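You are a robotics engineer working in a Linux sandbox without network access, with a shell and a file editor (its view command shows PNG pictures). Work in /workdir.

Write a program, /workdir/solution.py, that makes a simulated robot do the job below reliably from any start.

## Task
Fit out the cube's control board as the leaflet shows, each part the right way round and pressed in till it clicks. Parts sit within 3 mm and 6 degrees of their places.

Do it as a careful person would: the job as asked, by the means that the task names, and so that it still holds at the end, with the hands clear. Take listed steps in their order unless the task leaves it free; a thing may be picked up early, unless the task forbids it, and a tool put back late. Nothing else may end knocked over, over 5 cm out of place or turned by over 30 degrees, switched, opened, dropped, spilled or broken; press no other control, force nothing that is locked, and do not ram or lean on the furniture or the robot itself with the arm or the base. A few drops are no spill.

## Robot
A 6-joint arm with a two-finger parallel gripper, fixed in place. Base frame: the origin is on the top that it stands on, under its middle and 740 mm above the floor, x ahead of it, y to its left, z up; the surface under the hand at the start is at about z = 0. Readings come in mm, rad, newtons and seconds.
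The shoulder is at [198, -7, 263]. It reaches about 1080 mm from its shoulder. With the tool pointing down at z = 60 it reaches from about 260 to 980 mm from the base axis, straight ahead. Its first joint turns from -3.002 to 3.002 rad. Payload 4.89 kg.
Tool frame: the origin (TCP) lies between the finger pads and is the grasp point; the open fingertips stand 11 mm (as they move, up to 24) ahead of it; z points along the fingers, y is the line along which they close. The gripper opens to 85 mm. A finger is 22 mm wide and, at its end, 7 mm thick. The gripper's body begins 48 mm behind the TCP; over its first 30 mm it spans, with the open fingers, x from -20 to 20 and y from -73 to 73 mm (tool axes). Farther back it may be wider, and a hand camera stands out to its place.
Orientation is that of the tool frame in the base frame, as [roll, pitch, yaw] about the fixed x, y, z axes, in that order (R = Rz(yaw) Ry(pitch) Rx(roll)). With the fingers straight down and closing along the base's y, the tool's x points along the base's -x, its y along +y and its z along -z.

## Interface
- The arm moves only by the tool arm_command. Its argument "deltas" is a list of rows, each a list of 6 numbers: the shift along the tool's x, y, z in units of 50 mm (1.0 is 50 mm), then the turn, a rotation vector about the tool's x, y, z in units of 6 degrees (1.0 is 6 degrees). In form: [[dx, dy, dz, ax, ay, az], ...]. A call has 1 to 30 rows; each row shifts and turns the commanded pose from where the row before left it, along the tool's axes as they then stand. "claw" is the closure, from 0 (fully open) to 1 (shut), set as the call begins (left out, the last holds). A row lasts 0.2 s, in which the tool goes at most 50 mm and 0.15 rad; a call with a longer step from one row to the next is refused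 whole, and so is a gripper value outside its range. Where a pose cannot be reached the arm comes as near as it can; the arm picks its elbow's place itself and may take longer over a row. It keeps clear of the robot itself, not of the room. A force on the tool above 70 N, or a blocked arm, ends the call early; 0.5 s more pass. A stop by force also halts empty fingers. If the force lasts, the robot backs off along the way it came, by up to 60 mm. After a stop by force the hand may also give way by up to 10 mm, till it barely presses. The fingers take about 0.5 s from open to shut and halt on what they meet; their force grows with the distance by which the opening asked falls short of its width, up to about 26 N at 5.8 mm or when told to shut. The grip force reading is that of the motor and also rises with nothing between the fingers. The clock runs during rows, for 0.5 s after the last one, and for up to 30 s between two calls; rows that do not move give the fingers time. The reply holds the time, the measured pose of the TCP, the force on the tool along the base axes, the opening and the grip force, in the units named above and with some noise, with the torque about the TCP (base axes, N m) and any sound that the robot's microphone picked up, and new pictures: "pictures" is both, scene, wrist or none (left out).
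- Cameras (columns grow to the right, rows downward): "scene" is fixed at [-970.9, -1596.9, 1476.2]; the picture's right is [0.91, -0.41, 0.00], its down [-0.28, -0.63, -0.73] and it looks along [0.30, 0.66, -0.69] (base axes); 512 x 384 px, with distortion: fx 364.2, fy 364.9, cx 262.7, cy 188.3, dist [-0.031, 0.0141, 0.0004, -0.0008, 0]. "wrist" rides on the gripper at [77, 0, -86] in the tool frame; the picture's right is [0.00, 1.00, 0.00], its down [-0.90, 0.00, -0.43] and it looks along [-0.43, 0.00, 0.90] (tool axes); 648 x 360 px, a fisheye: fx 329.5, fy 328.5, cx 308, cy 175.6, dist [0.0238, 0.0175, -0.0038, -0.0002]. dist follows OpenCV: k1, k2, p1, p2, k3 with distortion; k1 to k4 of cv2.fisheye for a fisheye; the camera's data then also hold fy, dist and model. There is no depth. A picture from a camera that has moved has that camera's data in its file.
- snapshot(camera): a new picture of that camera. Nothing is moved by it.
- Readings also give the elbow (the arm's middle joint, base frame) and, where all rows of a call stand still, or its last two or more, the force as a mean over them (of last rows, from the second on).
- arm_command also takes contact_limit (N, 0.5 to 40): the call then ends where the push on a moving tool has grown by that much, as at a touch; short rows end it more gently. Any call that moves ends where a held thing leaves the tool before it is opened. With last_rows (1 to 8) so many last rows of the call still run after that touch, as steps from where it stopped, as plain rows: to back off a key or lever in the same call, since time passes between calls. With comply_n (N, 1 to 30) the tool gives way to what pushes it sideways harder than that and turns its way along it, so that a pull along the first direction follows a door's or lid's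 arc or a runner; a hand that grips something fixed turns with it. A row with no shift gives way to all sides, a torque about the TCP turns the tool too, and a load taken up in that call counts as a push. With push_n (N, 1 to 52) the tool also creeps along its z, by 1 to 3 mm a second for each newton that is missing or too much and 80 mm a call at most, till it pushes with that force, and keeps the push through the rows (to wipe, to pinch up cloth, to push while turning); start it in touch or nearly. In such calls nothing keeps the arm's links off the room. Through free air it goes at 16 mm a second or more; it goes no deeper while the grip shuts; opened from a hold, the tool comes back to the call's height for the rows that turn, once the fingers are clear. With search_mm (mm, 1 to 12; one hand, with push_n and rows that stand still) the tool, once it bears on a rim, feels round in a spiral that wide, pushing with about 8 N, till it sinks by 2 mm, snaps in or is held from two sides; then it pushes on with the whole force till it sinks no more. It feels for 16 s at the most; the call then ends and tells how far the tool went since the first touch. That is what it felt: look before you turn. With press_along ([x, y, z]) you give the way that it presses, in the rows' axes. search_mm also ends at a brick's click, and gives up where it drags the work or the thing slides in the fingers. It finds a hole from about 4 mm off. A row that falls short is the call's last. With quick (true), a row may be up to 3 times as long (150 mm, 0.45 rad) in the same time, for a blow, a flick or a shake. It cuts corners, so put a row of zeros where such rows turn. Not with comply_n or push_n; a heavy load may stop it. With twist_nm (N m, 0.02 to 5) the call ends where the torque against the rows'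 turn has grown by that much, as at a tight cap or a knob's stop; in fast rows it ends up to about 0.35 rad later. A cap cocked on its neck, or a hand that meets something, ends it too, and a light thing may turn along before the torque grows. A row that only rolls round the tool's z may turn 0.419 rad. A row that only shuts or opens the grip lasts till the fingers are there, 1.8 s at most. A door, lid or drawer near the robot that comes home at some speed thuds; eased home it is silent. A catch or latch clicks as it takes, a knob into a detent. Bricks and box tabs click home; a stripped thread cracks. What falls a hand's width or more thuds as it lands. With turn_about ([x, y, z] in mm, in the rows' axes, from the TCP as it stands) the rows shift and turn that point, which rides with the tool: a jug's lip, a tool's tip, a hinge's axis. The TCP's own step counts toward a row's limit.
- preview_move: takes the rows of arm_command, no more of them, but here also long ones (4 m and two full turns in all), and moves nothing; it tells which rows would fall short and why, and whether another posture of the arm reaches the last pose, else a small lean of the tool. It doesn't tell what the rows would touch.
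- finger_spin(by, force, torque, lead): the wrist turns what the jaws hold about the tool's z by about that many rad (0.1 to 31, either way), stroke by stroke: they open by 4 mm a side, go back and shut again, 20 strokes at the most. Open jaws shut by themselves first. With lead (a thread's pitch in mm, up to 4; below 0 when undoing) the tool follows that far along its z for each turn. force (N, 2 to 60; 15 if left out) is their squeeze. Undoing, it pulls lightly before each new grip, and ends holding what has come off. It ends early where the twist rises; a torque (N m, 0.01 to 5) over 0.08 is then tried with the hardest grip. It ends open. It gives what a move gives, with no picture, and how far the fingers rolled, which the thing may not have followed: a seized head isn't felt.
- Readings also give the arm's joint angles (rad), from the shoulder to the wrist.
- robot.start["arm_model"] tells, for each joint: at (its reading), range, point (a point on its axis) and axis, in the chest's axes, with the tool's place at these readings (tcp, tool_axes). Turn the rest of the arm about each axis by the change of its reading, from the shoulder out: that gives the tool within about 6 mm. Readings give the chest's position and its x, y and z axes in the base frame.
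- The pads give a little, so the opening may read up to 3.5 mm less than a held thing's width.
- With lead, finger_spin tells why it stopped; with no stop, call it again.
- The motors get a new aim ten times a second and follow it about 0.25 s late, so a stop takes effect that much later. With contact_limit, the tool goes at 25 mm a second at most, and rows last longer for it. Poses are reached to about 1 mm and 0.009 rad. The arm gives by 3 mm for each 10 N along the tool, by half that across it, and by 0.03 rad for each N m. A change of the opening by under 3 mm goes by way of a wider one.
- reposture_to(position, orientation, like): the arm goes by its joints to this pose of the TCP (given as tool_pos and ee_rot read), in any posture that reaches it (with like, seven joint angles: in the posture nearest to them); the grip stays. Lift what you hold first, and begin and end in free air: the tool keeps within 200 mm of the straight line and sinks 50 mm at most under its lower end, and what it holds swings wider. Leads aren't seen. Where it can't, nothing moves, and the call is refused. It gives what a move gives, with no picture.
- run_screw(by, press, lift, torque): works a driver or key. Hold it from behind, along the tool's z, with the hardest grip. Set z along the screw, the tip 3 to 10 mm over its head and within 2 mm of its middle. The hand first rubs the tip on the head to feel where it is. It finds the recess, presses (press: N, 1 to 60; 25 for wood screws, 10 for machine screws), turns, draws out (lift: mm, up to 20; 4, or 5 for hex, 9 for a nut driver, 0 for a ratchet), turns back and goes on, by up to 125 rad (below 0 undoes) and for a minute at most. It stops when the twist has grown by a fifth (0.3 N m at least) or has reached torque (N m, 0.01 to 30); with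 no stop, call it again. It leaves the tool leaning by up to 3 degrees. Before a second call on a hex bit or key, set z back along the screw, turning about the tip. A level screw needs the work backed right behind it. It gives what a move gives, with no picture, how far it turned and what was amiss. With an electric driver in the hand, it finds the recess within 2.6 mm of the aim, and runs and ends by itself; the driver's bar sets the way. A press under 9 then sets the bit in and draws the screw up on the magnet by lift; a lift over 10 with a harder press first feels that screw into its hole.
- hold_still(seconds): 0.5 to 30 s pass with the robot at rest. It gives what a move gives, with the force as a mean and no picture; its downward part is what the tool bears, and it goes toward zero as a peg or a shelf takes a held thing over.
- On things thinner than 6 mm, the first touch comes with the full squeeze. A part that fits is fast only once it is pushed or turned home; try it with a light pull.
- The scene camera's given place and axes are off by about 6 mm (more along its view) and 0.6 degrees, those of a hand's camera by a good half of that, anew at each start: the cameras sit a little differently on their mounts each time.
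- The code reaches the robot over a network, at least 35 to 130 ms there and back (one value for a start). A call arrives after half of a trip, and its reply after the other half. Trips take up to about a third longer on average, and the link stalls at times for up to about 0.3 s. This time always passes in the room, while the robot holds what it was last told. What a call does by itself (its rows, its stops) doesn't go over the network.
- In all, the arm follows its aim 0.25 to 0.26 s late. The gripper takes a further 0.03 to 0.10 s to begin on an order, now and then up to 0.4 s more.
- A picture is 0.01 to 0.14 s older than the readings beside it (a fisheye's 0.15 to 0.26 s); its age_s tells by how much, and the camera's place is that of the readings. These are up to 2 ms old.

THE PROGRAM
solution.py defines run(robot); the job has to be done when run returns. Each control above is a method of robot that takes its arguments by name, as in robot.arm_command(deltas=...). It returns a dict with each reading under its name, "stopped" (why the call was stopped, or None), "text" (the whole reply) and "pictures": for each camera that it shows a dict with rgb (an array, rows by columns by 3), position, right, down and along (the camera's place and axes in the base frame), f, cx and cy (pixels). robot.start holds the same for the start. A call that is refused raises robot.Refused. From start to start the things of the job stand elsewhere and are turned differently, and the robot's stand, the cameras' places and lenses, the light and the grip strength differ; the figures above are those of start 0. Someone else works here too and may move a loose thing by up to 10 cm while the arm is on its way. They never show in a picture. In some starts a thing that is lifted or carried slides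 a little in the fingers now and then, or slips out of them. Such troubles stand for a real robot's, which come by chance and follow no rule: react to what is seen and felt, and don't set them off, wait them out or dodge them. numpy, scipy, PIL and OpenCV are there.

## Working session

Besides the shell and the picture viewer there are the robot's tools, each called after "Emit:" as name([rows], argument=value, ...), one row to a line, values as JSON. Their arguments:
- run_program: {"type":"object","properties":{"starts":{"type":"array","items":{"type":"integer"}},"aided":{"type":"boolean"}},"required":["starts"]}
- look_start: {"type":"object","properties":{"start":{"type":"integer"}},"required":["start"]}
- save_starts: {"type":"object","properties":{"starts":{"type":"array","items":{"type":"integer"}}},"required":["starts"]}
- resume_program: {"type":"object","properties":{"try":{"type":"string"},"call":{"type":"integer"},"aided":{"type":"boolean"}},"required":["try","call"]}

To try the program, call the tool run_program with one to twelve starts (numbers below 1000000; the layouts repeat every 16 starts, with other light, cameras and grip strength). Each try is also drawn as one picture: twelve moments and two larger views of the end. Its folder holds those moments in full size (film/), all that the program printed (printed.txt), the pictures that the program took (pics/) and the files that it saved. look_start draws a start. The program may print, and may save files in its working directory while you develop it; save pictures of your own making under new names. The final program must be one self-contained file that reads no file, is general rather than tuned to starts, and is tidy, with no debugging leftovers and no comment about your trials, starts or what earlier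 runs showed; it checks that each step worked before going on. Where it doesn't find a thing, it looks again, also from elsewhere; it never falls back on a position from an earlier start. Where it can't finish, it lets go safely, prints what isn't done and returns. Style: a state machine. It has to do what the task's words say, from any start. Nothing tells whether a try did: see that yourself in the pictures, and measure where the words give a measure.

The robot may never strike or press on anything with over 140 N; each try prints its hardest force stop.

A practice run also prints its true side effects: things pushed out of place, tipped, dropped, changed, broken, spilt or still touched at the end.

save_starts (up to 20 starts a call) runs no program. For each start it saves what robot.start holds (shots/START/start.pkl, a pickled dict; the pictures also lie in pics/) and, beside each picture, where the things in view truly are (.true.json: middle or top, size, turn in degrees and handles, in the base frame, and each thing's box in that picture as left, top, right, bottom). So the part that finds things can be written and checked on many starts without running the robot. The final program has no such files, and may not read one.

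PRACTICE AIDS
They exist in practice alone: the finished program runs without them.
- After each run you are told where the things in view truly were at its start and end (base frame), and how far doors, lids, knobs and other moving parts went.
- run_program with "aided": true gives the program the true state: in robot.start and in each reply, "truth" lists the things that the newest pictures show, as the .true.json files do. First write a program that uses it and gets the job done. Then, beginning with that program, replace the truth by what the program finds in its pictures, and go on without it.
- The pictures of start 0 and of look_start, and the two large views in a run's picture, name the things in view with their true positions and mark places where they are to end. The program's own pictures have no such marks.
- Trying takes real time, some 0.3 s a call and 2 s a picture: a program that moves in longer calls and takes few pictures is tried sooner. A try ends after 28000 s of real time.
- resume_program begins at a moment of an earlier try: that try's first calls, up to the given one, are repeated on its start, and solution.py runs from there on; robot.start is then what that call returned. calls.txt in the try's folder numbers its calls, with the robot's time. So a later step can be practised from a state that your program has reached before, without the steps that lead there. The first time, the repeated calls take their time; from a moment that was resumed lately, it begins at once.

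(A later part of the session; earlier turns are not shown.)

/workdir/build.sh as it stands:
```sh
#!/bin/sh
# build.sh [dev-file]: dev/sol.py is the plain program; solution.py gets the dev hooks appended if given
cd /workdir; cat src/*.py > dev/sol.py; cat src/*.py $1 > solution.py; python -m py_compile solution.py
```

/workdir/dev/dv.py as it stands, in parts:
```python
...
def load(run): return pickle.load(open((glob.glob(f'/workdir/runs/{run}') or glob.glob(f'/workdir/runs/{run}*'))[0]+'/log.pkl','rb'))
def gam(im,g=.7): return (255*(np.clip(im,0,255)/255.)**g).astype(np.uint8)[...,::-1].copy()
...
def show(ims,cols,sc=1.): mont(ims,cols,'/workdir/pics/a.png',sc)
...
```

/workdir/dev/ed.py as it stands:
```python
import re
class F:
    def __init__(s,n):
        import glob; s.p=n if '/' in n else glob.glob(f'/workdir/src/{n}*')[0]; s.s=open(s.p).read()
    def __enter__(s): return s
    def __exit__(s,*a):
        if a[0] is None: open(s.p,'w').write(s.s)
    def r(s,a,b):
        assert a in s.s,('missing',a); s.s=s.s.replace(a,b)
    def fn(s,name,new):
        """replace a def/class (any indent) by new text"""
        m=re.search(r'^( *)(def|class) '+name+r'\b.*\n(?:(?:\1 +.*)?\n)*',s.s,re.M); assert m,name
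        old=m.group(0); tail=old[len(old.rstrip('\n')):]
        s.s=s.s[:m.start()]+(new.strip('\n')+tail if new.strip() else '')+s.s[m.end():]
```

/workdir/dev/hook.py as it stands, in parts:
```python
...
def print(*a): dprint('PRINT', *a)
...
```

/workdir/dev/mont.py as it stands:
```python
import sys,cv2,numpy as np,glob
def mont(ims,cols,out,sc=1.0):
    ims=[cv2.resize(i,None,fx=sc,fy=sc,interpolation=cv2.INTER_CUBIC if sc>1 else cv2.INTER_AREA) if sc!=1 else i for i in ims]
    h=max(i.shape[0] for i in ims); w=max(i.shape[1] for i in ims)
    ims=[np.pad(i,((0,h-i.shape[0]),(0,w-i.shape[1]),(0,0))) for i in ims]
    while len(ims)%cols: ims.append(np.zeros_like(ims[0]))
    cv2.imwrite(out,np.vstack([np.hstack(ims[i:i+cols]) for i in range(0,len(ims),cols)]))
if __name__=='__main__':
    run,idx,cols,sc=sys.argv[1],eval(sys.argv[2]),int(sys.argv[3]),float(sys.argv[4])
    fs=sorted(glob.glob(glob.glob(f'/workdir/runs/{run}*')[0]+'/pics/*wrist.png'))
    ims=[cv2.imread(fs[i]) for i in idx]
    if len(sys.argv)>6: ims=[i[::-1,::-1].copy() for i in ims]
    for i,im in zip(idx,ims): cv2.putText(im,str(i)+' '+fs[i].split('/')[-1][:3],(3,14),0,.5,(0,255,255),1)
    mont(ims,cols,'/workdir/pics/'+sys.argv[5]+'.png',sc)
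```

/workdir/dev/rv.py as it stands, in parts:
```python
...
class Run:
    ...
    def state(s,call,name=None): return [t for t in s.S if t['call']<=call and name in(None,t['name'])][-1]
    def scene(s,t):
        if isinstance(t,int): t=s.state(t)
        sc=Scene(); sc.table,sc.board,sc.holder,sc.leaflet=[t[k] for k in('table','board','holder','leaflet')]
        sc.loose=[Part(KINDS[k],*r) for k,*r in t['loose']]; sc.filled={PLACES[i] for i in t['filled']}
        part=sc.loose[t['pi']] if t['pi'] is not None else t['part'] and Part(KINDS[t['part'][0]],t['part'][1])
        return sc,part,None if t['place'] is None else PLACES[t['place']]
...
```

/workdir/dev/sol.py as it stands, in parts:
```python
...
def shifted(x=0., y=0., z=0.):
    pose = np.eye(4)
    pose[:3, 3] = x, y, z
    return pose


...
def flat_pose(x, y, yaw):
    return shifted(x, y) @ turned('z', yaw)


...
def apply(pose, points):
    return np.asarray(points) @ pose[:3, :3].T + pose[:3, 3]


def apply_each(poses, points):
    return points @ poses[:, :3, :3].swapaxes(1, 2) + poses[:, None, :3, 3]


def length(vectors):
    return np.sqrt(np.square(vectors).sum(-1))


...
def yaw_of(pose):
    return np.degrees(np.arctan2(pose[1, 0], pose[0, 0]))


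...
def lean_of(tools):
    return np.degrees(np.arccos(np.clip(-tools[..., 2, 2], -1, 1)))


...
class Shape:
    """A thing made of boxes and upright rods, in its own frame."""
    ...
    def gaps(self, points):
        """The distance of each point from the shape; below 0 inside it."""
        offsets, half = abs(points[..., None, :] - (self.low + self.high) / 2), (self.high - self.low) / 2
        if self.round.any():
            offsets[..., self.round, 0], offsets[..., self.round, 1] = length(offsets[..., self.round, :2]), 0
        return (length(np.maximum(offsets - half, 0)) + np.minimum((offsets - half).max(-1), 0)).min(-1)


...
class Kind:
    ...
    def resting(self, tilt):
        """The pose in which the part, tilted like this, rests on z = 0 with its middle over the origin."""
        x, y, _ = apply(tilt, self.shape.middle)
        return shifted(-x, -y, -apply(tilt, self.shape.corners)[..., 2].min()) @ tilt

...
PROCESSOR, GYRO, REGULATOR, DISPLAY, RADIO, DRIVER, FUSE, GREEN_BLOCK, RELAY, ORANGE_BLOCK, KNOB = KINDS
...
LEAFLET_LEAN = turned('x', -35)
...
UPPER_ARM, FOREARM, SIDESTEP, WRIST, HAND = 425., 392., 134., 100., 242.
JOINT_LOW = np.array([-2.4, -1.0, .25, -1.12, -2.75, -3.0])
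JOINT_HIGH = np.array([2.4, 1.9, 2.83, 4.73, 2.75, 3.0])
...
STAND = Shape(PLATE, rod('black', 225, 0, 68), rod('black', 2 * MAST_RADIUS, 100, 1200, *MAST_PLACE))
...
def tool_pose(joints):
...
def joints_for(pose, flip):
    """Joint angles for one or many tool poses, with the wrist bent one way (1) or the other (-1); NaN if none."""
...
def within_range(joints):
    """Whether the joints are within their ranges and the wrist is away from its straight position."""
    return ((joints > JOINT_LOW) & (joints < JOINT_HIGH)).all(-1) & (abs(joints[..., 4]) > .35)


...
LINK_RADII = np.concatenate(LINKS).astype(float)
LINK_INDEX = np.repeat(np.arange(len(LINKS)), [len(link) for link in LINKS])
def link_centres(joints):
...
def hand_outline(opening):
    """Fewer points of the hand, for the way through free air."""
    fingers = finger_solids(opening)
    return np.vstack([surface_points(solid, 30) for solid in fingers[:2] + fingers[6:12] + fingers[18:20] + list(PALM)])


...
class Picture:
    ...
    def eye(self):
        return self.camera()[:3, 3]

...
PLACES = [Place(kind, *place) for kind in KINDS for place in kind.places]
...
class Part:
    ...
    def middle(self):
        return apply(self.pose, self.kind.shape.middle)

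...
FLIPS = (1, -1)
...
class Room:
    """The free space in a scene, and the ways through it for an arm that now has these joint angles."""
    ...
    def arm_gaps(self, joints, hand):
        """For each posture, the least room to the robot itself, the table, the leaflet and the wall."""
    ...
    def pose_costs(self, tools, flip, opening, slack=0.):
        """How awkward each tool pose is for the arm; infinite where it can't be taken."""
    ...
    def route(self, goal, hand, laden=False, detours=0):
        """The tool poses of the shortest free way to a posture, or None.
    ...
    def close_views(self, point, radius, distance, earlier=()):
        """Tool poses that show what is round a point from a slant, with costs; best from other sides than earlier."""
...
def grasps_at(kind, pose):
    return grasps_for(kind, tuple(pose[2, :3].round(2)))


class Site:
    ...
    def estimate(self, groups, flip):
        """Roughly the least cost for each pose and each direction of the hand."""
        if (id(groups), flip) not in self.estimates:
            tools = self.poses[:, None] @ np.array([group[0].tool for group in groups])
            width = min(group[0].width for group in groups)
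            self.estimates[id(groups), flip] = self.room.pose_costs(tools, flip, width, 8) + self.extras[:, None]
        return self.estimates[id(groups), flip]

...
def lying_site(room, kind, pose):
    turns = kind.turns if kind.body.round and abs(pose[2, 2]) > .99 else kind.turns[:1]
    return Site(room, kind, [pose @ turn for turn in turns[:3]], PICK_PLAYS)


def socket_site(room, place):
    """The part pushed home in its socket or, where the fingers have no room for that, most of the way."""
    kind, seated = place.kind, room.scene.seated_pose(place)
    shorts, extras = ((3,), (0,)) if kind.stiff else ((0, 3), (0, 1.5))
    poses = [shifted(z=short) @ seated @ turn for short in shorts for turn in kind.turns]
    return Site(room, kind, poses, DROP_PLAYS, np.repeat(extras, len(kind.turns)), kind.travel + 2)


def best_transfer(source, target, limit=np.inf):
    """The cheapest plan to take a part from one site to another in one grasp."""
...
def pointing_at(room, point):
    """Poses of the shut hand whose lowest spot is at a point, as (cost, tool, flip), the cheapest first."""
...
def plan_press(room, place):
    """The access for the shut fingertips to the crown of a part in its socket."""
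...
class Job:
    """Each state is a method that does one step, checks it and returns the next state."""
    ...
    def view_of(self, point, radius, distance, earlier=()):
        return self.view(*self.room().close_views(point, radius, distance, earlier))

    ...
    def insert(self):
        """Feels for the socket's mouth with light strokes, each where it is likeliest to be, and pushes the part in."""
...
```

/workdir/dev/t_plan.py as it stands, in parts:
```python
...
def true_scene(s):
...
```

```bash
cd /workdir && sed -n 40,140p src/10_geometry.py; sed -n 1,215p src/50_finding.py
```

```text
def flat_pose(x, y, yaw):
    return shifted(x, y) @ turned('z', yaw)


def twisted(shift, rotation_vector):
    pose = shifted(*shift)
    pose[:3, :3] = cv2.Rodrigues(np.asarray(rotation_vector, float))[0]
    return pose


def part_way(a, b, share):
    change = inverse(a) @ b
    return a @ twisted(share * change[:3, 3], share * Rotation.from_matrix(change[:3, :3]).as_rotvec())


def inverse(pose):
    return np.linalg.inv(pose)


def apply(pose, points):
    return np.asarray(points) @ pose[:3, :3].T + pose[:3, 3]


def apply_each(poses, points):
    return points @ poses[:, :3, :3].swapaxes(1, 2) + poses[:, None, :3, 3]


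def length(vectors):
    return np.sqrt(np.square(vectors).sum(-1))


def unit(vector):
    return vector / length(vector)


def yaw_of(pose):
    return np.degrees(np.arctan2(pose[1, 0], pose[0, 0]))


def angle_between(a, b):
    """The turn from one pose to another, in degrees."""
    return np.degrees(np.arccos(np.clip((np.sum(a[:3, :3] * b[:3, :3]) - 1) / 2, -1, 1)))


def lean_of(tools):
    return np.degrees(np.arccos(np.clip(-tools[..., 2, 2], -1, 1)))


def grid(xs, ys, z=0.):
    x, y = np.meshgrid(xs, ys)
    return np.dstack([x, y, np.full(x.shape, z, float)])


def blur(image, sigma):
    return cv2.GaussianBlur(image, (0, 0), sigma)


POINTING_DOWN = turned('y', 180)
CORNERS = np.array(list(itertools.product((0, 1), repeat=3)))
Solid = namedtuple('Solid', 'paint round low high')


def box(paint, width, depth, bottom, top, x=0., y=0.):
    return Solid(paint, False, (x - width / 2, y - depth / 2, bottom), (x + width / 2, y + depth / 2, top))


def rod(paint, diameter, bottom, top, x=0., y=0.):
    return box(paint, diameter, diameter, bottom, top, x, y)._replace(round=True)


def surface_points(solid, spacing):
    axes = [np.linspace(-1, 1, int(np.ceil((b - a) / spacing)) + 1) for a, b in zip(solid.low, solid.high)]
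    points = np.stack(np.meshgrid(*axes), -1).reshape(-1, 3)
    points = points[(abs(points) == 1).any(1)]
    if solid.round:
        points[:, :2] /= np.maximum(length(points[:, :2]), 1)[:, None]
    return solid.low + (points + 1) / 2 * np.subtract(solid.high, solid.low)


class Shape:
    """A thing made of boxes and upright rods, in its own frame."""

    def __init__(self, *solids):
        self.solids = solids
        self.low = np.array([s.low for s in solids], float)
        self.high = np.array([s.high for s in solids], float)
        self.corners = self.low[:, None] + CORNERS * (self.high - self.low)[:, None]
        self.middle = (self.low.min(0) + self.high.max(0)) / 2
        self.radius = length(self.corners - self.middle).max()
        self.round = np.array([s.round for s in solids])

    def gaps(self, points):
        """The distance of each point from the shape; below 0 inside it."""
        offsets, half = abs(points[..., None, :] - (self.low + self.high) / 2), (self.high - self.low) / 2
        if self.round.any():
            offsets[..., self.round, 0], offsets[..., self.round, 1] = length(offsets[..., self.round, :2]), 0
        return (length(np.maximum(offsets - half, 0)) + np.minimum((offsets - half).max(-1), 0)).min(-1)


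# ------------------------------------------------------------------------------ finding things

Place = namedtuple('Place', 'kind x y')
PLACES = [Place(kind, *place) for kind in KINDS for place in kind.places]


@dataclass(eq=False)
class Part:
    """A loose part as it was seen: how far its pose may be off, how well it fitted and what area it explained."""
    kind: Kind
    pose: np.ndarray
    doubt: float = 0.
    quality: float = 1.
    area: float = 0.
    jammed: bool = False  # in a socket
    wedged: bool = False  # in the holder

    @property
    def middle(self):
        return apply(self.pose, self.kind.shape.middle)

    def gap(self, point):
        return self.kind.shape.gaps(apply(inverse(self.pose), point))


class Scene:
    """What is known about where things are."""

    def __init__(self):
        self.table = self.board = self.holder = self.leaflet = None
        self.loose, self.false_leads, self.filled = [], [], set()

    def socket_pose(self, place, board=None):
        return (self.board if board is None else board) @ shifted(place.x, place.y, BOARD_TOP)

    def seated_pose(self, place):
        return self.socket_pose(place) @ shifted(z=place.kind.seat)

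    def things(self, without=None):
        """Shape, pose and doubt of everything on the table."""
        things = [(BOARD, self.board, 0), (HOLDER, self.holder, .3), (LEAFLET, self.leaflet, 4)]
        things += [(part.kind.shape, part.pose, part.doubt) for part in self.loose if part is not without]
        things += [(place.kind.shape, self.seated_pose(place), .3) for place in self.filled if place is not without]
        return [thing for thing in things if thing[1] is not None]

    def on_table(self, points, margin=0.):
        inside = (abs(apply(inverse(self.table), points)[..., :2]) < TABLE_SIZE / 2 - margin).all(-1)
        return inside & (STAND.gaps(points * (1, 1, 0) + 10 * UP) > 0)

    def in_sight(self, picture, points):
        """Whether a picture shows these points of the table from well above, with no leaflet before them."""
        lines = picture.eye - points
        seen = picture.shows(points) & self.on_table(points, 8) & (lines[..., 2] > .55 * length(lines))
        if self.leaflet is not None:
            eye, ends = apply(inverse(self.leaflet), picture.eye), apply(inverse(self.leaflet), points)
            crossing = eye + (ends - eye) * eye[1] / (eye[1] - ends[..., 1:2])
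            seen &= (eye[1] * ends[..., 1] > 0) | (LEAFLET.gaps(crossing) > 12)
        return seen

    def room_round(self, part):
        return min([40] + [other.gap(part.middle) for other in self.loose if other is not part])

    def vacant(self, kind):
        return [place for place in PLACES if place.kind is kind and place not in self.filled]

    def missing(self, kind):
        return max(len(self.vacant(kind)) - sum(part.kind is kind for part in self.loose), 0)

    def beside(self, pose, shape, point):
        """How far a point lies outside the outline of the board or the holder."""
        return np.inf if pose is None else (abs(apply(inverse(pose), point)[:2]) - shape.high[0, :2]).max()

    def on_board(self, point, margin=0.):
        return self.beside(self.board, BOARD, point) < margin

    def lies_free(self, found, part):
        """Whether a part was clearly found on the bare table, with nothing that it could lean on."""
        points = apply(found.pose, part.kind.points)
        return found.quality > .35 and points[:, 2].min() < 1 and all(
            shape.gaps(apply(inverse(pose), points)).min() > 1.5 for shape, pose, _ in self.things(part) if shape is not LEAFLET)

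    def is_fitted(self, part):
        return any(place.kind.shape.gaps(apply(inverse(self.seated_pose(place)), part.middle)) < 0 for place in self.filled)

    def socket_holding(self, part):
        """The vacant place in whose socket a part stands, if there is one."""
        for place in self.vacant(part.kind):
            depth = part.pose[2, 3] - self.seated_pose(place)[2, 3]
            if depth < part.kind.travel - 1.5 and same_pose(part.kind, part.pose, shifted(z=depth) @ self.seated_pose(place), 2.5, 12):
                return place

    def levels(self, point):
        """The heights of the surfaces that a part near this point may rest on."""
        levels, covered = [], False
        for pose, shape, tops in ((self.holder, HOLDER, [HOLDER_TOP]), (self.board, BOARD, [BOARD_TOP, BOARD_TOP + 8])):
            outside = self.beside(pose, shape, point)
            levels += tops * int(outside < 8)
            covered |= outside < -12
        return levels if covered else [0.] + levels

    def explained(self, patch, without=None):
        """How well each pixel of a patch fits the table or one of the known things."""
        result = patch.like('table')
        for shape, pose, doubt in self.things(without):
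            offset = patch.axes @ (apply(pose, shape.middle) - patch.eye)
            if length(offset[:2]) > 1.42 * (patch.slopes[-1] * offset[2] + shape.radius):
                continue
            faces, depth = patch.render(shape, pose)
            solids = np.where(patch.eye[2] + depth * patch.rays[..., 2] > -3, faces // 3, -1)
            spread = np.ones((int(2 * (doubt + 1) / patch.step + 2 * patch.softness) | 1,) * 2)
            if shape not in (BOARD, HOLDER, LEAFLET):
                result = np.maximum(result, cv2.dilate((solids >= 0).astype(F32), spread) * F32(.7))
                continue
            for paint in {solid.paint for solid in shape.solids}:
                painted = np.array([solid.paint == paint for solid in shape.solids] + [False], F32)
                like = patch.like_board() if paint == 'green' else patch.like(paint)
                result = np.maximum(result, cv2.dilate(painted[solids], spread) * like)
        return result


def best_placement(evidence, points, rectangles, yaws):
    """Where a pattern of rectangles (value, width, depth, x, y) best fits a map, and how well (1 at most)."""
    step = points[0, 1, 0] - points[0, 0, 0]
    reach = int(max(np.hypot(abs(x) + w / 2, abs(y) + d / 2) for _, w, d, x, y in rectangles) / step) + 1
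    along = np.arange(-reach, reach + 1) * step
    pattern = np.zeros((len(along),) * 2, F32)
    for value, width, depth, x, y in rectangles:
        cover = np.outer(*(np.clip((size / 2 - abs(along - at)) / step + .5, 0, 1) for size, at in ((depth, y), (width, x))))
        pattern += cover * (value - pattern)
    best = (-1, None)
    for yaw in yaws:
        kernel = cv2.warpAffine(pattern, cv2.getRotationMatrix2D((reach, reach), -float(yaw), 1), pattern.shape)
        _, score, _, (column, row) = cv2.minMaxLoc(cv2.filter2D(evidence.astype(F32), -1, kernel, borderType=cv2.BORDER_CONSTANT))
        if score > best[0]:
            best = (score, flat_pose(*points[row, column, :2], yaw))
    return best[1], best[0] / abs(pattern).sum()


def square(middle, reach, step, z):
    return grid(*(np.arange(-reach, reach + 1, step) + at for at in middle[:2]), z)


TABLE_PATTERN = [(-1, *TABLE_SIZE + 120, 0, 0), (1, *TABLE_SIZE, 0, 0)]


def find_table(data):
    """The table's rough pose in a picture of the fixed camera, with its y axis toward the wall."""
    points = square((0, 0), 1600, 10, 0)
    seen = (points - data['position']) @ np.c_[data['right'], data['down'], data['along']]
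    slopes = seen[..., :2] / np.maximum(seen[..., 2:], 1)
    stretch = np.polyval([data['dist'][1], data['dist'][0], 1], length(slopes) ** 2)[..., None]
    pixels = slopes * stretch * (data['f'], data['fy']) + (data['cx'], data['cy'])
    colours = blur(data['rgb'] + F32(3), .8)
    blueness = np.log(colours[..., 2] / colours[..., 0])
    blueness = cv2.remap(blueness - np.percentile(blueness, 75), pixels.astype(F32), None, cv2.INTER_LINEAR)  # against the walls
    pose, score = best_placement(np.clip((blueness - .16) / .14, 0, 1) * (blueness < 1.2), points, TABLE_PATTERN, range(180))
    if score > .3:
        return pose @ turned('z', 0 if pose[:3, 1] @ pose[:3, 3] > 0 else 180)


def colour_balance(picture, points):
    """The gains that give the table its usual colour; it is bluer than what hides some of these points of it."""
    columns, rows = picture.project(points[picture.shows(points)]).round().astype(int).T
    colours = blur(picture.data['rgb'] + F32(1), 2)[rows, columns]
    blueness = colours[:, 2] / colours[:, 0]
    return TABLE_COLOUR / np.median(colours[blueness >= np.percentile(blueness, 65)], axis=0)


BOARD_PATTERN = [(-1, 330, 210, 0, 0), (1, 290, 170, 0, 0)] + [
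    (-2, *(high - low)[:2] + 1, *(high + low)[:2] / 2) for low, high in zip(BOARD.low[2:], BOARD.high[2:])]


def find_board(picture, near=None):
    """The board's rough pose in one picture, by its green and the pattern of its sockets, and how well it fits."""
    def search(points, yaws):
        colours, valid = picture.sample(points)
        red, blue, _ = shade_of(colours)
        return best_placement((2 * np.clip(-np.maximum(red, blue) / .1, 0, 1) - 1) * valid, points, BOARD_PATTERN, yaws)

    if near is None:
        near = search(square(picture.eye, 600, 4, BOARD_TOP + 3), range(0, 360, 3))[0]
    return search(square(near[:3, 3], 230, 1.5, BOARD_TOP + 3), yaw_of(near) + np.arange(-3, 3.1, .5))


def top_view(pictures, points, paint):
    """For a grid of points: whether some picture shows bare table there, and how like the paint they show it."""
    bare, painted, looks = np.zeros((3, *points.shape[:2]), F32)
    for picture in pictures:
        colours, valid = picture.sample(points)
        valid *= length(points - picture.eye) < 2 * picture.eye[2]
        bare = np.maximum(bare, likeness(colours, 'table') * valid)
        painted += likeness(colours, paint) * valid
        looks += valid
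    return bare > .5, np.where(looks > 0, painted / np.maximum(looks, 1), np.nan)


def fit_table(scene, pictures):
    """The table's pose by those of its edges that the wrist pictures show."""
    points = square(scene.table[:3, 3], 850, 6, 0)
    bare, seen = top_view(pictures, points, 'table')
    evidence = np.where(bare, 1, -.5 * np.isfinite(seen)) + .05 * scene.on_table(points)
    return best_placement(evidence, points, TABLE_PATTERN[1:], yaw_of(scene.table) + np.arange(-4, 4.1, .5))[0]


def table_map(scene, pictures, z, paint):
    """A map of the table at height z: -1 where a picture shows bare table, else how like the paint it looks."""
    points = square(scene.table[:3, 3], 730, 3, z)
    bare, painted = top_view(pictures, points, paint)
    return np.where(bare, -1, np.nan_to_num(painted)) * scene.on_table(points, 15), points


def find_leaflet(scene, pictures):
    evidence, points = table_map(scene, pictures, 0, 'white')
```

```bash
cd /workdir && cp -r src dev/src_ctx9 && cd dev && cat > t_back.py <<'E'
from rv import *
R=Run('027_start3'); t=R.state(40); sc,_,_=R.scene(t)
print(sc.table[:2,3],yaw_of(sc.table), apply(sc.table,[(600,400,0),(600,-400,0),(-600,400,0),(-600,-400,0)]))
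print([ (j['range']) for j in R.L[0]['arm_model']['joints']] if 'joints' in R.L[0]['arm_model'] else R.L[0]['arm_model'])
JOINT_LOW[0],JOINT_HIGH[0]=-2.95,2.95
q=t['joints']
for p in [(-170,60,0),(-170,-60,0),(-142,-190,0),(-119,-288,0),(-220,-150,0)]:
    room=Room(sc,q); tools,costs=room.close_views(np.array(p,float),15,200)
    for f in FLIPS:
        c=costs+room.pose_costs(tools,f,85,-8); c[apply_each(tools,hand_outline(85))[...,2].min(1)<room.floor]=np.inf
        J=joints_for(tools,f)
        for s in (1,-1):
            cc=np.where(J[:,0]*s>0,c,np.inf); i=cc.argmin()
            if cc[i]<np.inf: r=room.route(J[i],hand_outline(85)); print(p,f,s,np.isfinite(cc).sum(),cc[i].round(1),J[i],r and len(r))
E
python t_back.py
```

```text
[ 250. -250.] 180.0 [[-350. -650.    0.]
 [-350.  150.    0.]
 [ 850. -650.    0.]
 [ 850.  150.    0.]]
{'at': [-1.28701, 0.17261, 0.0, 1.63921, 1.812, 1.5708, -1.28701], 'range': [[-2.96706, 2.96706], [-1.65806, 1.95477], [0.0, 0.0], [0.03491, 2.86234], [-1.15192, 4.76475], [-2.96706, 2.96706], [-3.05433, 3.05433]], 'point': [[60.0, 0.0, 0.0], [192.5, 38.6, 0.0], [192.5, 38.6, 0.0], [87.2, -68.1, 418.7], [193.7, -433.5, 325.2], [315.7, -398.0, 325.2], [343.7, -494.0, 225.2]], 'axis': [[0.0, 0.0, 1.0], [0.96, 0.28, 0.0], [0.0, 0.0, 0.0], [0.96, 0.28, 0.0], [-0.96, -0.28, 0.0], [-0.28, 0.96, -0.0002], [0.0001, -0.0002, -1.0]], 'slides': [False, False, False, False, False, False, False], 'tcp': [343.7, -494.0, 83.2], 'tool_axes': [[-1.0, 0.0, -0.0001], [0.0, 1.0, -0.0002], [0.0001, -0.0002, -1.0]]}
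(-170, 60, 0) 1 1 20 2.9 [ 1.44 -0.15  2.72  1.98  1.17  1.67] 44
(-170, 60, 0) -1 1 24 3.5 [ 1.78  0.28  2.34 -0.72 -1.28 -0.69] 85
(-170, -60, 0) 1 1 2 5.6 [ 1.84  0.08  2.41  1.47  1.34 -0.04] 35
(-170, -60, 0) 1 -1 6 4.5 [-2.89  0.11  2.25  2.05  1.75  2.37] None
(-170, -60, 0) -1 1 1 7.4 [ 1.87  0.21  2.36 -0.91 -1.47  0.81] 89
(-142, -190, 0) 1 -1 12 3.7 [-2.8   0.09  2.18  1.94  1.46  2.07] None
(-142, -190, 0) -1 -1 3 5.9 [-1.83  0.25  2.24 -0.43 -2.24 -0.16] 66
(-119, -288, 0) 1 -1 31 4.3 [-1.76  0.12  2.51  2.79  2.25 -2.86] 31
(-119, -288, 0) -1 -1 11 5.9 [-1.7   0.47  1.94 -0.63 -2.26  0.01] 64
(-220, -150, 0) 1 -1 6 3.7 [-2.8   0.08  2.21  2.17  1.9  -2.43] None
```

```bash
cd /workdir && cat > dev/x_back.py <<'E'

def run(robot):
    job = Job(robot); sc = job.scene
    sc.table = flat_pose(250, -250, 180); sc.leaflet = flat_pose(253, -509, -179) @ shifted(0, -96.5) @ LEAFLET_LEAN; sc.board = flat_pose(270, -250, 180)
    JOINT_HIGH[0] = 2.9
    seen = {}; views = []
    for p, d in [((-170, 60, 0), 300), ((-170, -60, 0), 250), ((-230, -80, 0), 300), ((-150, -20, 0), 250), ((-250, -300, 0), 300), ((-200, -480, 0), 300)]:
        try:
            views.append(job.view_of(np.array(p, float), 15, d, views))
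        except Setback as e:
            print(p, e); continue
        o = robot.snapshot(camera='wrist')
        print(p, np.round(job.arm.joints, 2), [(t['name'], t['centre']) for t in o['truth'] if 'knob' in t['name'] or 'fuse' in t['name']])
E
./build.sh dev/x_back.py; grep -n "LEAFLET_LEAN" src/*.py | cut -c1-200; python - <<'E'
import sys; sys.path.insert(0,'/workdir/dev')
from rv import *
R=Run('027_start3'); print(R.state(40)['leaflet']); print(flat_pose(253, -509, -179) @ shifted(0, -96.5) @ LEAFLET_LEAN)
E
```

```text
src/20_things.py:118:LEAFLET_LEAN = turned('x', -35)
src/50_finding.py:226:        ends = [np.linspace(10 * way, 130 * way, 9) + (x, 0, 0) for x in (-210 - out, 210 + out) for way in (np.eye(3)[1], LEAFLET_LEAN[:3, 2])]
src/50_finding.py:231:    return poses[sum(np.sign(out) * bare_edges(out) for out in (-5, -2, 2, 5)).argmax()] @ LEAFLET_LEAN
[[  -1.      0.01    0.01  252.  ]
 [  -0.02   -0.82   -0.57 -416.  ]
 [   0.     -0.57    0.82    0.  ]
 [   0.      0.      0.      1.  ]]
[[  -1.      0.01    0.01  251.32]
 [  -0.02   -0.82   -0.57 -412.51]
 [   0.     -0.57    0.82    0.  ]
 [   0.      0.      0.      1.  ]]
```

Emit:
run_program(starts=[3], aided=true)

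```text
start 3: the program ran to its end; ended at 72 s after 19 calls; force stops 0; side effects: none; picture: runs/040_start3/film.png
truly, at the start (base frame, mm): control board middle [270.0, -250.0, 19.0], turned 180.0 degrees; black processor module middle [563.0, -466.0, 7.0], turned 168.0 degrees; green regulator module middle [553.0, -273.0, 11.0], turned 45.0 degrees; purple gyro module middle [216.0, -94.0, 7.0], turned 91.0 degrees; blue radio module middle [667.0, -137.0, 7.0], turned 61.0 degrees; white display module middle [685.0, -348.0, 8.0], turned 139.0 degrees; red driver module middle [518.0, -390.0, 13.0], turned -122.0 degrees; red driver module middle [364.0, -72.0, 13.0], turned -111.0 degrees; red driver module middle [508.0, -143.0, 13.0], turned -172.0 degrees; yellow fuse middle [248.0, -45.0, 2.0], turned -24.0 degrees; yellow fuse middle [307.0, -88.0, 2.0], turned -154.0 degrees; green terminal block middle [328.0, -373.0, 12.0], turned -104.0 degrees; green terminal block middle [176.0, -29.0, 7.0], turned -141.0 degrees; green terminal block middle [21.0, -259.0, 22.0], turned 114.0 degrees; orange terminal block middle [58.0, -388.0, 7.0], turned 19.0 degrees; teal relay middle [201.0, -376.0, 13.0], turned 107.0 degrees
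truly, at the end (base frame, mm): control board middle [270.0, -250.0, 19.0], turned 180.0 degrees; black processor module middle [563.0, -466.0, 7.0], turned 168.0 degrees; green regulator module middle [553.0, -273.0, 11.0], turned 45.0 degrees; blue radio module middle [667.0, -137.0, 7.0], turned 61.0 degrees; white display module middle [685.0, -348.0, 8.0], turned 139.0 degrees; red driver module middle [518.0, -390.0, 13.0], turned -122.0 degrees; red driver module middle [364.0, -72.0, 13.0], turned -111.0 degrees; red driver module middle [508.0, -143.0, 13.0], turned -172.0 degrees; green terminal block middle [21.0, -259.0, 22.0], turned 114.0 degrees; grey knob middle [-141.0, -43.0, 8.0], turned 36.0 degrees; grey knob middle [-119.0, -288.0, 8.0], turned 154.0 degrees; grey knob middle [-91.0, -358.0, 8.0], turned 35.0 degrees; leaflet middle [253.0, -509.0, 133.0], turned -179.0 degrees
(-170, 60, 0) [ 1.44 -0.12  2.58  1.87  1.17  2.01] [('yellow fuse', [-142.0, -190.0, 2.0]), ('grey knob', [-141.0, -43.0, 8.0]), ('grey knob', [-119.0, -288.0, 8.0])]
(-170, -60, 0) [ 1.85  0.1   2.42  1.49  1.33 -0.03] [('yellow fuse', [-142.0, -190.0, 2.0]), ('grey knob', [-141.0, -43.0, 8.0]), ('grey knob', [-119.0, -288.0, 8.0])]
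(-230, -80, 0) [-2.21 -0.87  2.53  1.61  1.92  0.93] [('yellow fuse', [248.0, -45.0, 2.0]), ('grey knob', [-119.0, -288.0, 8.0]), ('grey knob', [-91.0, -358.0, 8.0])]
(-150, -20, 0) [1.83 0.17 2.33 1.47 1.34 0.31] [('yellow fuse', [-142.0, -190.0, 2.0]), ('grey knob', [-141.0, -43.0, 8.0]), ('grey knob', [-119.0, -288.0, 8.0])]
(-250, -300, 0) [-1.81  0.28  2.44  2.92  2.24  2.31] [('grey knob', [-119.0, -288.0, 8.0]), ('grey knob', [-91.0, -358.0, 8.0])]
(-200, -480, 0) [-1.84  0.16  1.86  2.23  2.25 -2.26] [('grey knob', [-141.0, -43.0, 8.0]), ('grey knob', [-119.0, -288.0, 8.0]), ('grey knob', [-91.0, -358.0, 8.0])]
```

```bash
cd /workdir; ls runs/040_start3/pics | grep wrist.png; cd dev; python - <<'E'
from dv import *
fs=sorted(glob.glob('/workdir/runs/040_start3/pics/*wrist.png'))[1::2]
show([gam(cv2.imread(f)[...,::-1]) for f in fs],2,1.)
E
```

```text
000_wrist.png
003_wrist.png
005_wrist.png
006_wrist.png
008_wrist.png
011_wrist.png
013_wrist.png
016_wrist.png
017_wrist.png
023_wrist.png
024_wrist.png
029_wrist.png
030_wrist.png
```

View /workdir/pics/a.png

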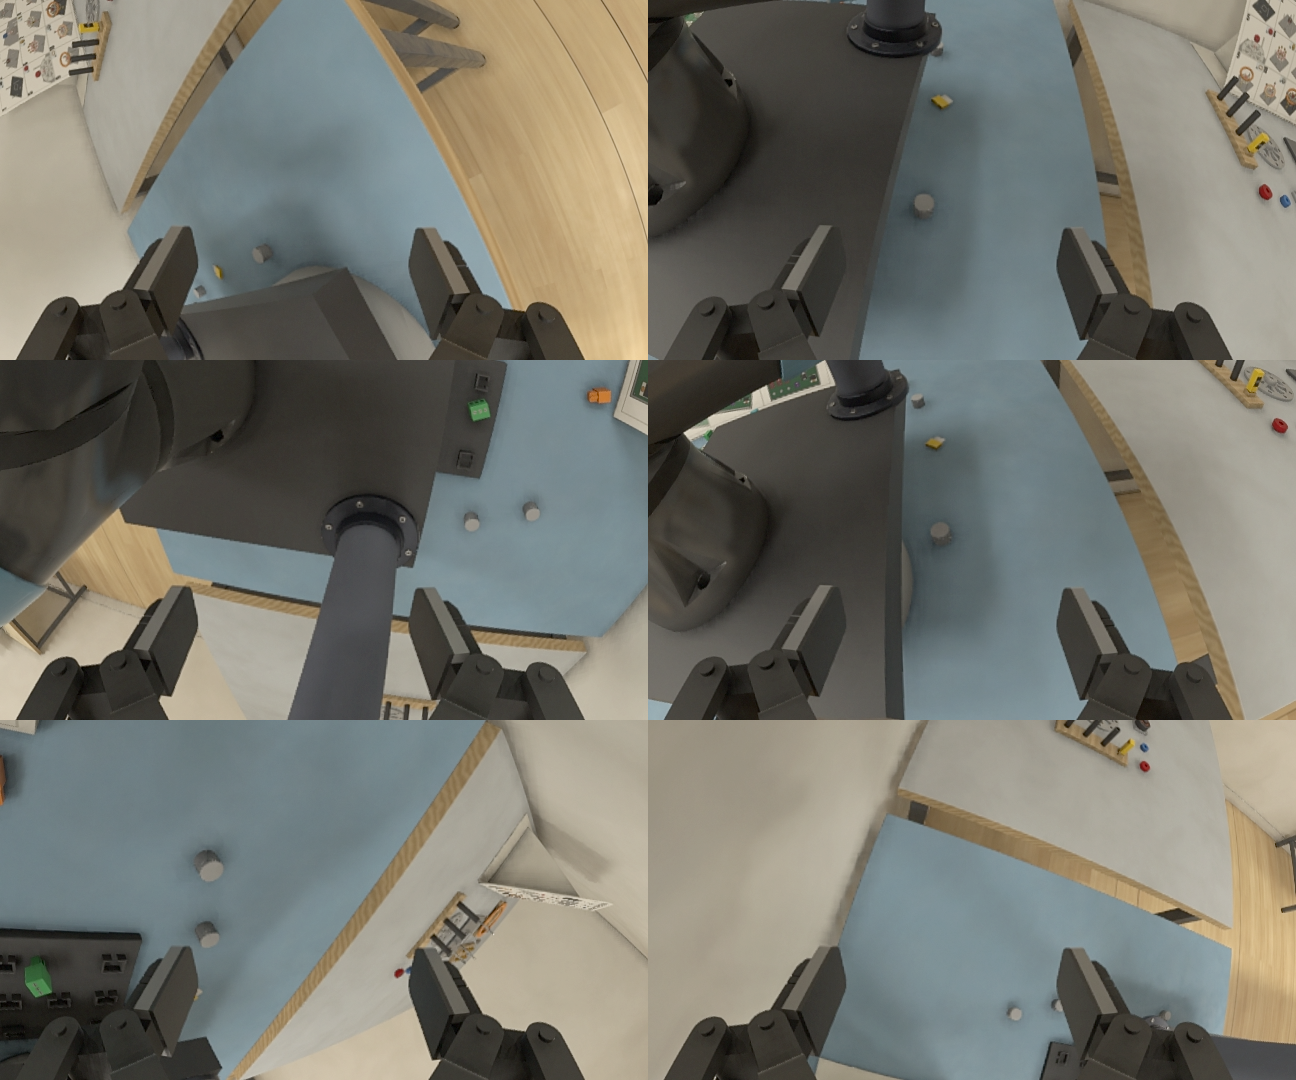

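```bash
cd /workdir/dev && python - <<'E'
import json
T=json.load(open('truth.json'))
T['3'].append({'name':'knob','centre':[-141.,-43.,8.],'size':[18.,18.,16.],'yaw':36.,'tilt':0,'foot_top_z':[0,16]})
T['3'].append({'name':'holder','centre':[3.,-215.,9.],'size':[128.,136.,17.],'yaw':180.,'tilt':0,'foot_top_z':[0,17]})
json.dump(T,open('truth.json','w'))
E
cat > t_back.py <<'E'
from t_plan import *
sc=true_scene(3); sc.table=flat_pose(250,-250,180)
JOINT_LOW[0],JOINT_HIGH[0]=-2.93,2.93
q=np.array([-1.287,.173,1.639,1.812,1.571,-1.287])
print([(p.kind.name,p.middle.round()) for p in sc.loose if p.middle[0]<100])
for part in sc.loose:
    if part.middle[0]>-100: continue
    room=Room(sc,q,part); site=lying_site(room,part.kind,part.pose); G=grasps_at(part.kind,part.pose)
    print(part.kind.name,part.middle.round())
    for f in FLIPS:
        E=site.estimate(G,f); tools=site.poses[:,None]@np.array([g[0].tool for g in G]); J=joints_for(tools,f)
        for lo,hi in((-3,-2.4),(-2.4,0),(0,3)):
            c=np.where((J[...,0]>lo)&(J[...,0]<hi),E,np.inf); i=np.unravel_index(c.argmin(),c.shape)
            if c[i]<np.inf: print('  grasp',f,np.isfinite(c).sum(),c[i].round(1),J[i],'lean',lean_of(tools[i]).round(),'gap',room.arm_gaps(J[i][None],hand_outline(30)))
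    H=pointing_at(room,part.middle)
    for f in FLIPS:
      for lo,hi in((-3,-2.4),(-2.4,0),(0,3)):
        h=[(c,joints_for(t,f),t) for c,t,ff in H if ff==f and lo<joints_for(t,f)[0]<hi]
        if h: print('  point',f,len(h),h[0][0].round(1),h[0][1],lean_of(h[0][2]).round())
E
python t_back.py
```

```text
[('green block', array([  21., -259.,   22.])), ('orange block', array([  58., -388.,    7.])), ('fuse', array([-142., -190.,    2.])), ('knob', array([-119., -288.,    8.])), ('knob', array([ -91., -358.,    8.])), ('knob', array([-141.,  -43.,    8.]))]
fuse [-142. -190.    2.]
  point -1 5 7.4 [-2.39  0.96  1.83 -0.96 -2.11 -2.22] 45.0
knob [-119. -288.    8.]
  grasp 1 4 2.0 [-1.87  0.79  2.44  2.96  2.6   1.88] lean 60.0 gap [16.17]
  grasp -1 2 8.2 [-2.41  0.84  1.77 -0.94 -1.73 -0.35] lean 25.0 gap [0.62]
  grasp -1 21 1.9 [-2.39  0.9   1.71 -1.03 -1.75 -0.32] lean 30.0 gap [14.49]
  point -1 6 7.9 [-2.46  0.89  1.72 -1.06 -1.62 -1.93] 30.0
  point -1 19 3.5 [-2.02  0.89  1.84 -0.74 -2.3  -1.37] 45.0
knob [-141.  -43.    8.]
```

```bash
cd /workdir/dev && python - <<'E'
import sys
sys.path.insert(0,'/workdir/dev')
from ed import F
with F('30') as f:
    f.r("base = np.arctan2(wrist[..., 1], wrist[..., 0]) - np.arcsin(SIDESTEP / length(wrist[..., :2]))",
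        "base = (np.arctan2(wrist[..., 1], wrist[..., 0]) - np.arcsin(SIDESTEP / length(wrist[..., :2])) + np.pi) % (2 * np.pi) - np.pi")
E
python t_back.py
```

```text
[('green block', array([  21., -259.,   22.])), ('orange block', array([  58., -388.,    7.])), ('fuse', array([-142., -190.,    2.])), ('knob', array([-119., -288.,    8.])), ('knob', array([ -91., -358.,    8.])), ('knob', array([-141.,  -43.,    8.]))]
fuse [-142. -190.    2.]
  point -1 5 7.4 [-2.39  0.96  1.83 -0.96 -2.11 -2.22] 45.0
knob [-119. -288.    8.]
  grasp 1 4 2.0 [-1.87  0.79  2.44  2.96  2.6   1.88] lean 60.0 gap [16.17]
  grasp -1 2 8.2 [-2.41  0.84  1.77 -0.94 -1.73 -0.35] lean 25.0 gap [0.62]
  grasp -1 21 1.9 [-2.39  0.9   1.71 -1.03 -1.75 -0.32] lean 30.0 gap [14.49]
  point -1 6 7.9 [-2.46  0.89  1.72 -1.06 -1.62 -1.93] 30.0
  point -1 19 3.5 [-2.02  0.89  1.84 -0.74 -2.3  -1.37] 45.0
knob [-141.  -43.    8.]
```

```bash
cd /workdir/dev && cat > t_back2.py <<'E'
from t_plan import *
sc=true_scene(3); sc.table=flat_pose(250,-250,180)
JOINT_LOW[0],JOINT_HIGH[0]=-2.94,2.94
q=np.array([-1.287,.173,1.639,1.812,1.571,-1.287]); room=Room(sc,q)
def parts_of(j,hand):
    j=j[None]; c=link_centres(j)[0]; h=apply(tool_pose(j)[0],hand)
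    st=Shape(*STAND.solids[:2]); ms=Shape(STAND.solids[2])
    f=lambda v:(round(float(v.min())),int(LINK_INDEX[4:][v.argmin()]))
    d=cdist(c,c)-LINK_RADII-LINK_RADII[:,None]
    return dict(plate=f((st.gaps(c)-LINK_RADII)[4:]),mast=f((ms.gaps(c)-LINK_RADII)[4:]),hplate=round(st.gaps(h).min()),hmast=round(ms.gaps(h).min()),self=round(d[LINK_INDEX>=5][:,LINK_INDEX<=2].min()),hself=round((cdist(h,c)-LINK_RADII)[:,LINK_INDEX<=4].min()),table=f((c[:,2]-LINK_RADII-25)[4:]))
if __name__=='__main__':
  Rr=Rotation.random(60000,random_state=0).as_matrix(); Rr=Rr[Rr[:,2,2]<-.2]
  for p in [(-141,-43,8),(-142,-190,4),(-119,-288,8)]:
    T=np.tile(np.eye(4),(len(Rr),1,1)); T[:,:3,:3]=Rr; T[:,:3,3]=p-18*Rr[:,:,2]
    print(p)
    for f in FLIPS:
        J=joints_for(T,f); ok=within_range(J); J=J[ok]; TT=T[ok]
        g=np.concatenate([room.arm_gaps(J[i:i+300],hand_outline(25)) for i in range(0,len(J),300)])
        for lo,hi in((-3,-2.4),(-2.4,0),(0,3)):
            m=(J[:,0]>lo)&(J[:,0]<hi)
            if not m.any(): continue
            i=np.where(m,g,-999).argmax()
            print('  ',f,(m&(g>7)).sum(),g[i].round(),J[i],'lean',lean_of(TT[i]).round(),'minlean',lean_of(TT[m&(g>7)]).min(initial=99).round(),parts_of(J[i],hand_outline(25)))
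E
python t_back2.py
```

```text
(-141, -43, 8)
   1 0 -17.0 [-2.59  0.77  2.4   2.12  2.46 -1.2 ] lean 72.0 minlean 99.0 {'plate': (-14, 7), 'mast': (-17, 2), 'hplate': -6, 'hmast': 16, 'self': 131, 'hself': 7, 'table': (-17, 7)}
   1 0 -54.0 [-2.4   1.04  2.68  3.14  2.73 -1.67] lean 70.0 minlean 99.0 {'plate': (-54, 7), 'mast': (-54, 4), 'hplate': -14, 'hmast': -10, 'self': 29, 'hself': 16, 'table': (-13, 7)}
   1 0 -4.0 [2.05 0.67 2.53 2.06 1.32 1.97] lean 66.0 minlean 99.0 {'plate': (5, 7), 'mast': (-2, 1), 'hplate': -4, 'hmast': 118, 'self': 92, 'hself': 108, 'table': (-2, 7)}
   -1 0 -23.0 [-2.64  1.06  2.05 -0.72 -2.41  2.66] lean 59.0 minlean 99.0 {'plate': (-23, 7), 'mast': (-23, 2), 'hplate': -12, 'hmast': -12, 'self': 129, 'hself': 34, 'table': (-14, 6)}
   -1 0 -54.0 [-2.4   1.18  2.15 -0.39 -2.73  1.47] lean 70.0 minlean 99.0 {'plate': (-54, 7), 'mast': (-16, 7), 'hplate': -14, 'hmast': -10, 'self': 103, 'hself': 11, 'table': (-52, 6)}
   -1 0 -8.0 [ 2.07  0.91  2.32 -0.62 -1.33 -1.41] lean 43.0 minlean 99.0 {'plate': (-3, 7), 'mast': (-5, 1), 'hplate': -8, 'hmast': 104, 'self': 64, 'hself': 84, 'table': (38, 6)}
(-142, -190, 4)
   1 0 -7.0 [-2.54  0.79  1.96  1.62  1.93  0.52] lean 66.0 minlean 99.0 {'plate': (91, 1), 'mast': (-6, 2), 'hplate': 46, 'hmast': 73, 'self': 229, 'hself': 78, 'table': (-7, 7)}
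   1 0 -8.0 [-2.07  0.78  2.4   2.43  2.58  1.43] lean 67.0 minlean 99.0 {'plate': (29, 5), 'mast': (-6, 5), 'hplate': -3, 'hmast': 23, 'self': 131, 'hself': 21, 'table': (-8, 7)}
   1 0 -13.0 [ 2.72  0.48  2.79  2.71  1.08 -1.91] lean 42.0 minlean 99.0 {'plate': (18, 7), 'mast': (-13, 1), 'hplate': -11, 'hmast': 5, 'self': -2, 'hself': 111, 'table': (49, 7)}
   -1 85 21.0 [-2.41  1.02  1.77 -1.03 -2.09 -0.18] lean 47.0 minlean 36.0 {'plate': (53, 7), 'mast': (22, 2), 'hplate': 21, 'hmast': 42, 'self': 164, 'hself': 55, 'table': (23, 6)}
   -1 92 20.0 [-2.4   1.02  1.77 -1.02 -2.1  -0.05] lean 48.0 minlean 42.0 {'plate': (53, 7), 'mast': (25, 2), 'hplate': 20, 'hmast': 42, 'self': 164, 'hself': 53, 'table': (22, 6)}
   -1 0 -11.0 [ 2.73  0.99  2.19 -0.72 -1.09  0.52] lean 50.0 minlean 99.0 {'plate': (36, 7), 'mast': (-11, 1), 'hplate': 2, 'hmast': 28, 'self': 97, 'hself': 130, 'table': (8, 6)}
(-119, -288, 8)
   1 0 3.0 [-2.49  0.82  1.8   1.5   1.63 -0.12] lean 64.0 minlean 99.0 {'plate': (91, 1), 'mast': (3, 3), 'hplate': 77, 'hmast': 115, 'self': 248, 'hself': 95, 'table': (3, 7)}
   1 156 22.0 [-1.9   0.74  2.41  2.82  2.51 -1.86] lean 56.0 minlean 52.0 {'plate': (49, 5), 'mast': (22, 4), 'hplate': 53, 'hmast': 78, 'self': 130, 'hself': 28, 'table': (22, 7)}
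   1 0 -15.0 [2.76 0.91 2.74 2.66 0.69 1.21] lean 70.0 minlean 99.0 {'plate': (-13, 7), 'mast': (-15, 2), 'hplate': -6, 'hmast': 11, 'self': 17, 'hself': 136, 'table': (-12, 7)}
   -1 100 23.0 [-2.4   0.95  1.65 -1.1  -1.73 -1.64] lean 33.0 minlean 24.0 {'plate': (91, 1), 'mast': (23, 2), 'hplate': 58, 'hmast': 82, 'self': 173, 'hself': 87, 'table': (67, 7)}
   -1 1187 26.0 [-2.18  0.98  1.65 -1.05 -2.03  2.66] lean 40.0 minlean 26.0 {'plate': (91, 1), 'mast': (38, 4), 'hplate': 76, 'hmast': 76, 'self': 176, 'hself': 68, 'table': (56, 7)}
   -1 0 -21.0 [ 2.83  1.12  2.31 -0.42 -0.72  0.61] lean 60.0 minlean 99.0 {'plate': (-18, 7), 'mast': (-21, 2), 'hplate': -16, 'hmast': -15, 'self': 72, 'hself': 114, 'table': (-21, 6)}
```

```bash
cd /workdir/dev && cat > t_back3.py <<'E'
from t_back2 import *
place=PLACES[3]; sc.filled=set(PLACES[:3]); part=[p for p in sc.loose if p.kind is DISPLAY][0]
B=sc.board.copy()
for d in (0,5,10,20,30,45):
    sc.board=shifted(d)@B; room=Room(sc,q,part)
    st=lying_site(room,DISPLAY,flat_pose(546,-240,0)@DISPLAY.resting(np.eye(4))); so=socket_site(room,place)
    p=best_transfer(so,so)
    if p.cost<np.inf:
        j=joints_for(p.drop.tool,p.drop.flip); print(d,round(p.cost,1),'grasp',round(p.grasp.cost,1),'drop',round(p.drop.cost,1),lean_of(p.drop.tool).round(),p.drop.tool[:3,2],p.drop.tool[:3,0],j,[w.round() for w in p.drop.way],'press',round(plan_press(room,place).cost,1))
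        for w in p.drop.way: print('     ',parts_of(joints_for(shifted(*w)@p.drop.tool,p.drop.flip),hand_outline(p.drop.opening)))
    else: print(d,'none')
E
python t_back3.py
```

```text
0 none
5 none
10 22.4 grasp 1.8 drop 10.3 15.0 [-0.26  0.   -0.97] [-0.97  0.    0.26] [-1.38  0.46  2.31 -0.42 -1.83  1.77] [array([ 0.,  0., 32.]), array([ 0.,  0., 10.]), array([0., 0., 0.])] press 4.5
      {'plate': (83, 7), 'mast': (84, 4), 'hplate': 8, 'hmast': 156, 'self': 72, 'hself': 77, 'table': (143, 7)}
      {'plate': (63, 7), 'mast': (88, 4), 'hplate': 8, 'hmast': 156, 'self': 72, 'hself': 77, 'table': (121, 7)}
      {'plate': (55, 7), 'mast': (91, 4), 'hplate': 8, 'hmast': 156, 'self': 73, 'hself': 77, 'table': (111, 7)}
20 11.0 grasp 2.0 drop 4.5 10.0 [-0.17  0.   -0.98] [ 0.98 -0.   -0.17] [-1.43  0.43  2.33 -0.41 -1.74 -1.43] [array([ 0.,  0., 32.]), array([ 0.,  0., 10.]), array([0., 0., 0.])] press 2.9
      {'plate': (85, 7), 'mast': (76, 4), 'hplate': 15, 'hmast': 196, 'self': 66, 'hself': 84, 'table': (148, 7)}
      {'plate': (65, 7), 'mast': (76, 4), 'hplate': 15, 'hmast': 196, 'self': 65, 'hself': 84, 'table': (125, 7)}
      {'plate': (56, 7), 'mast': (78, 4), 'hplate': 15, 'hmast': 196, 'self': 66, 'hself': 84, 'table': (115, 7)}
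30 6.0 grasp 2.0 drop 2.0 5.0 [-0.09  0.   -1.  ] [ 1.   -0.   -0.09] [-1.49  0.4   2.35 -0.39 -1.66 -1.49] [array([ 0.,  0., 32.]), array([ 0.,  0., 10.]), array([0., 0., 0.])] press 1.4
      {'plate': (84, 7), 'mast': (69, 4), 'hplate': 22, 'hmast': 198, 'self': 60, 'hself': 92, 'table': (149, 7)}
      {'plate': (64, 7), 'mast': (67, 4), 'hplate': 22, 'hmast': 198, 'self': 59, 'hself': 92, 'table': (126, 7)}
      {'plate': (55, 7), 'mast': (68, 4), 'hplate': 22, 'hmast': 198, 'self': 60, 'hself': 92, 'table': (116, 7)}
45 3.4 grasp 1.3 drop 1.1 20.0 [-0.34  0.   -0.94] [ 0.94 -0.   -0.34] [-1.2   0.23  2.73  2.83  1.9   1.96] [array([ 0.,  0., 32.]), array([ 0.,  0., 10.]), array([0., 0., 0.])] press 0.4
      {'plate': (91, 1), 'mast': (113, 5), 'hplate': 31, 'hmast': 230, 'self': 31, 'hself': 75, 'table': (142, 7)}
      {'plate': (86, 7), 'mast': (107, 4), 'hplate': 36, 'hmast': 230, 'self': 25, 'hself': 75, 'table': (120, 7)}
      {'plate': (79, 7), 'mast': (105, 4), 'hplate': 36, 'hmast': 230, 'self': 23, 'hself': 75, 'table': (110, 7)}
```

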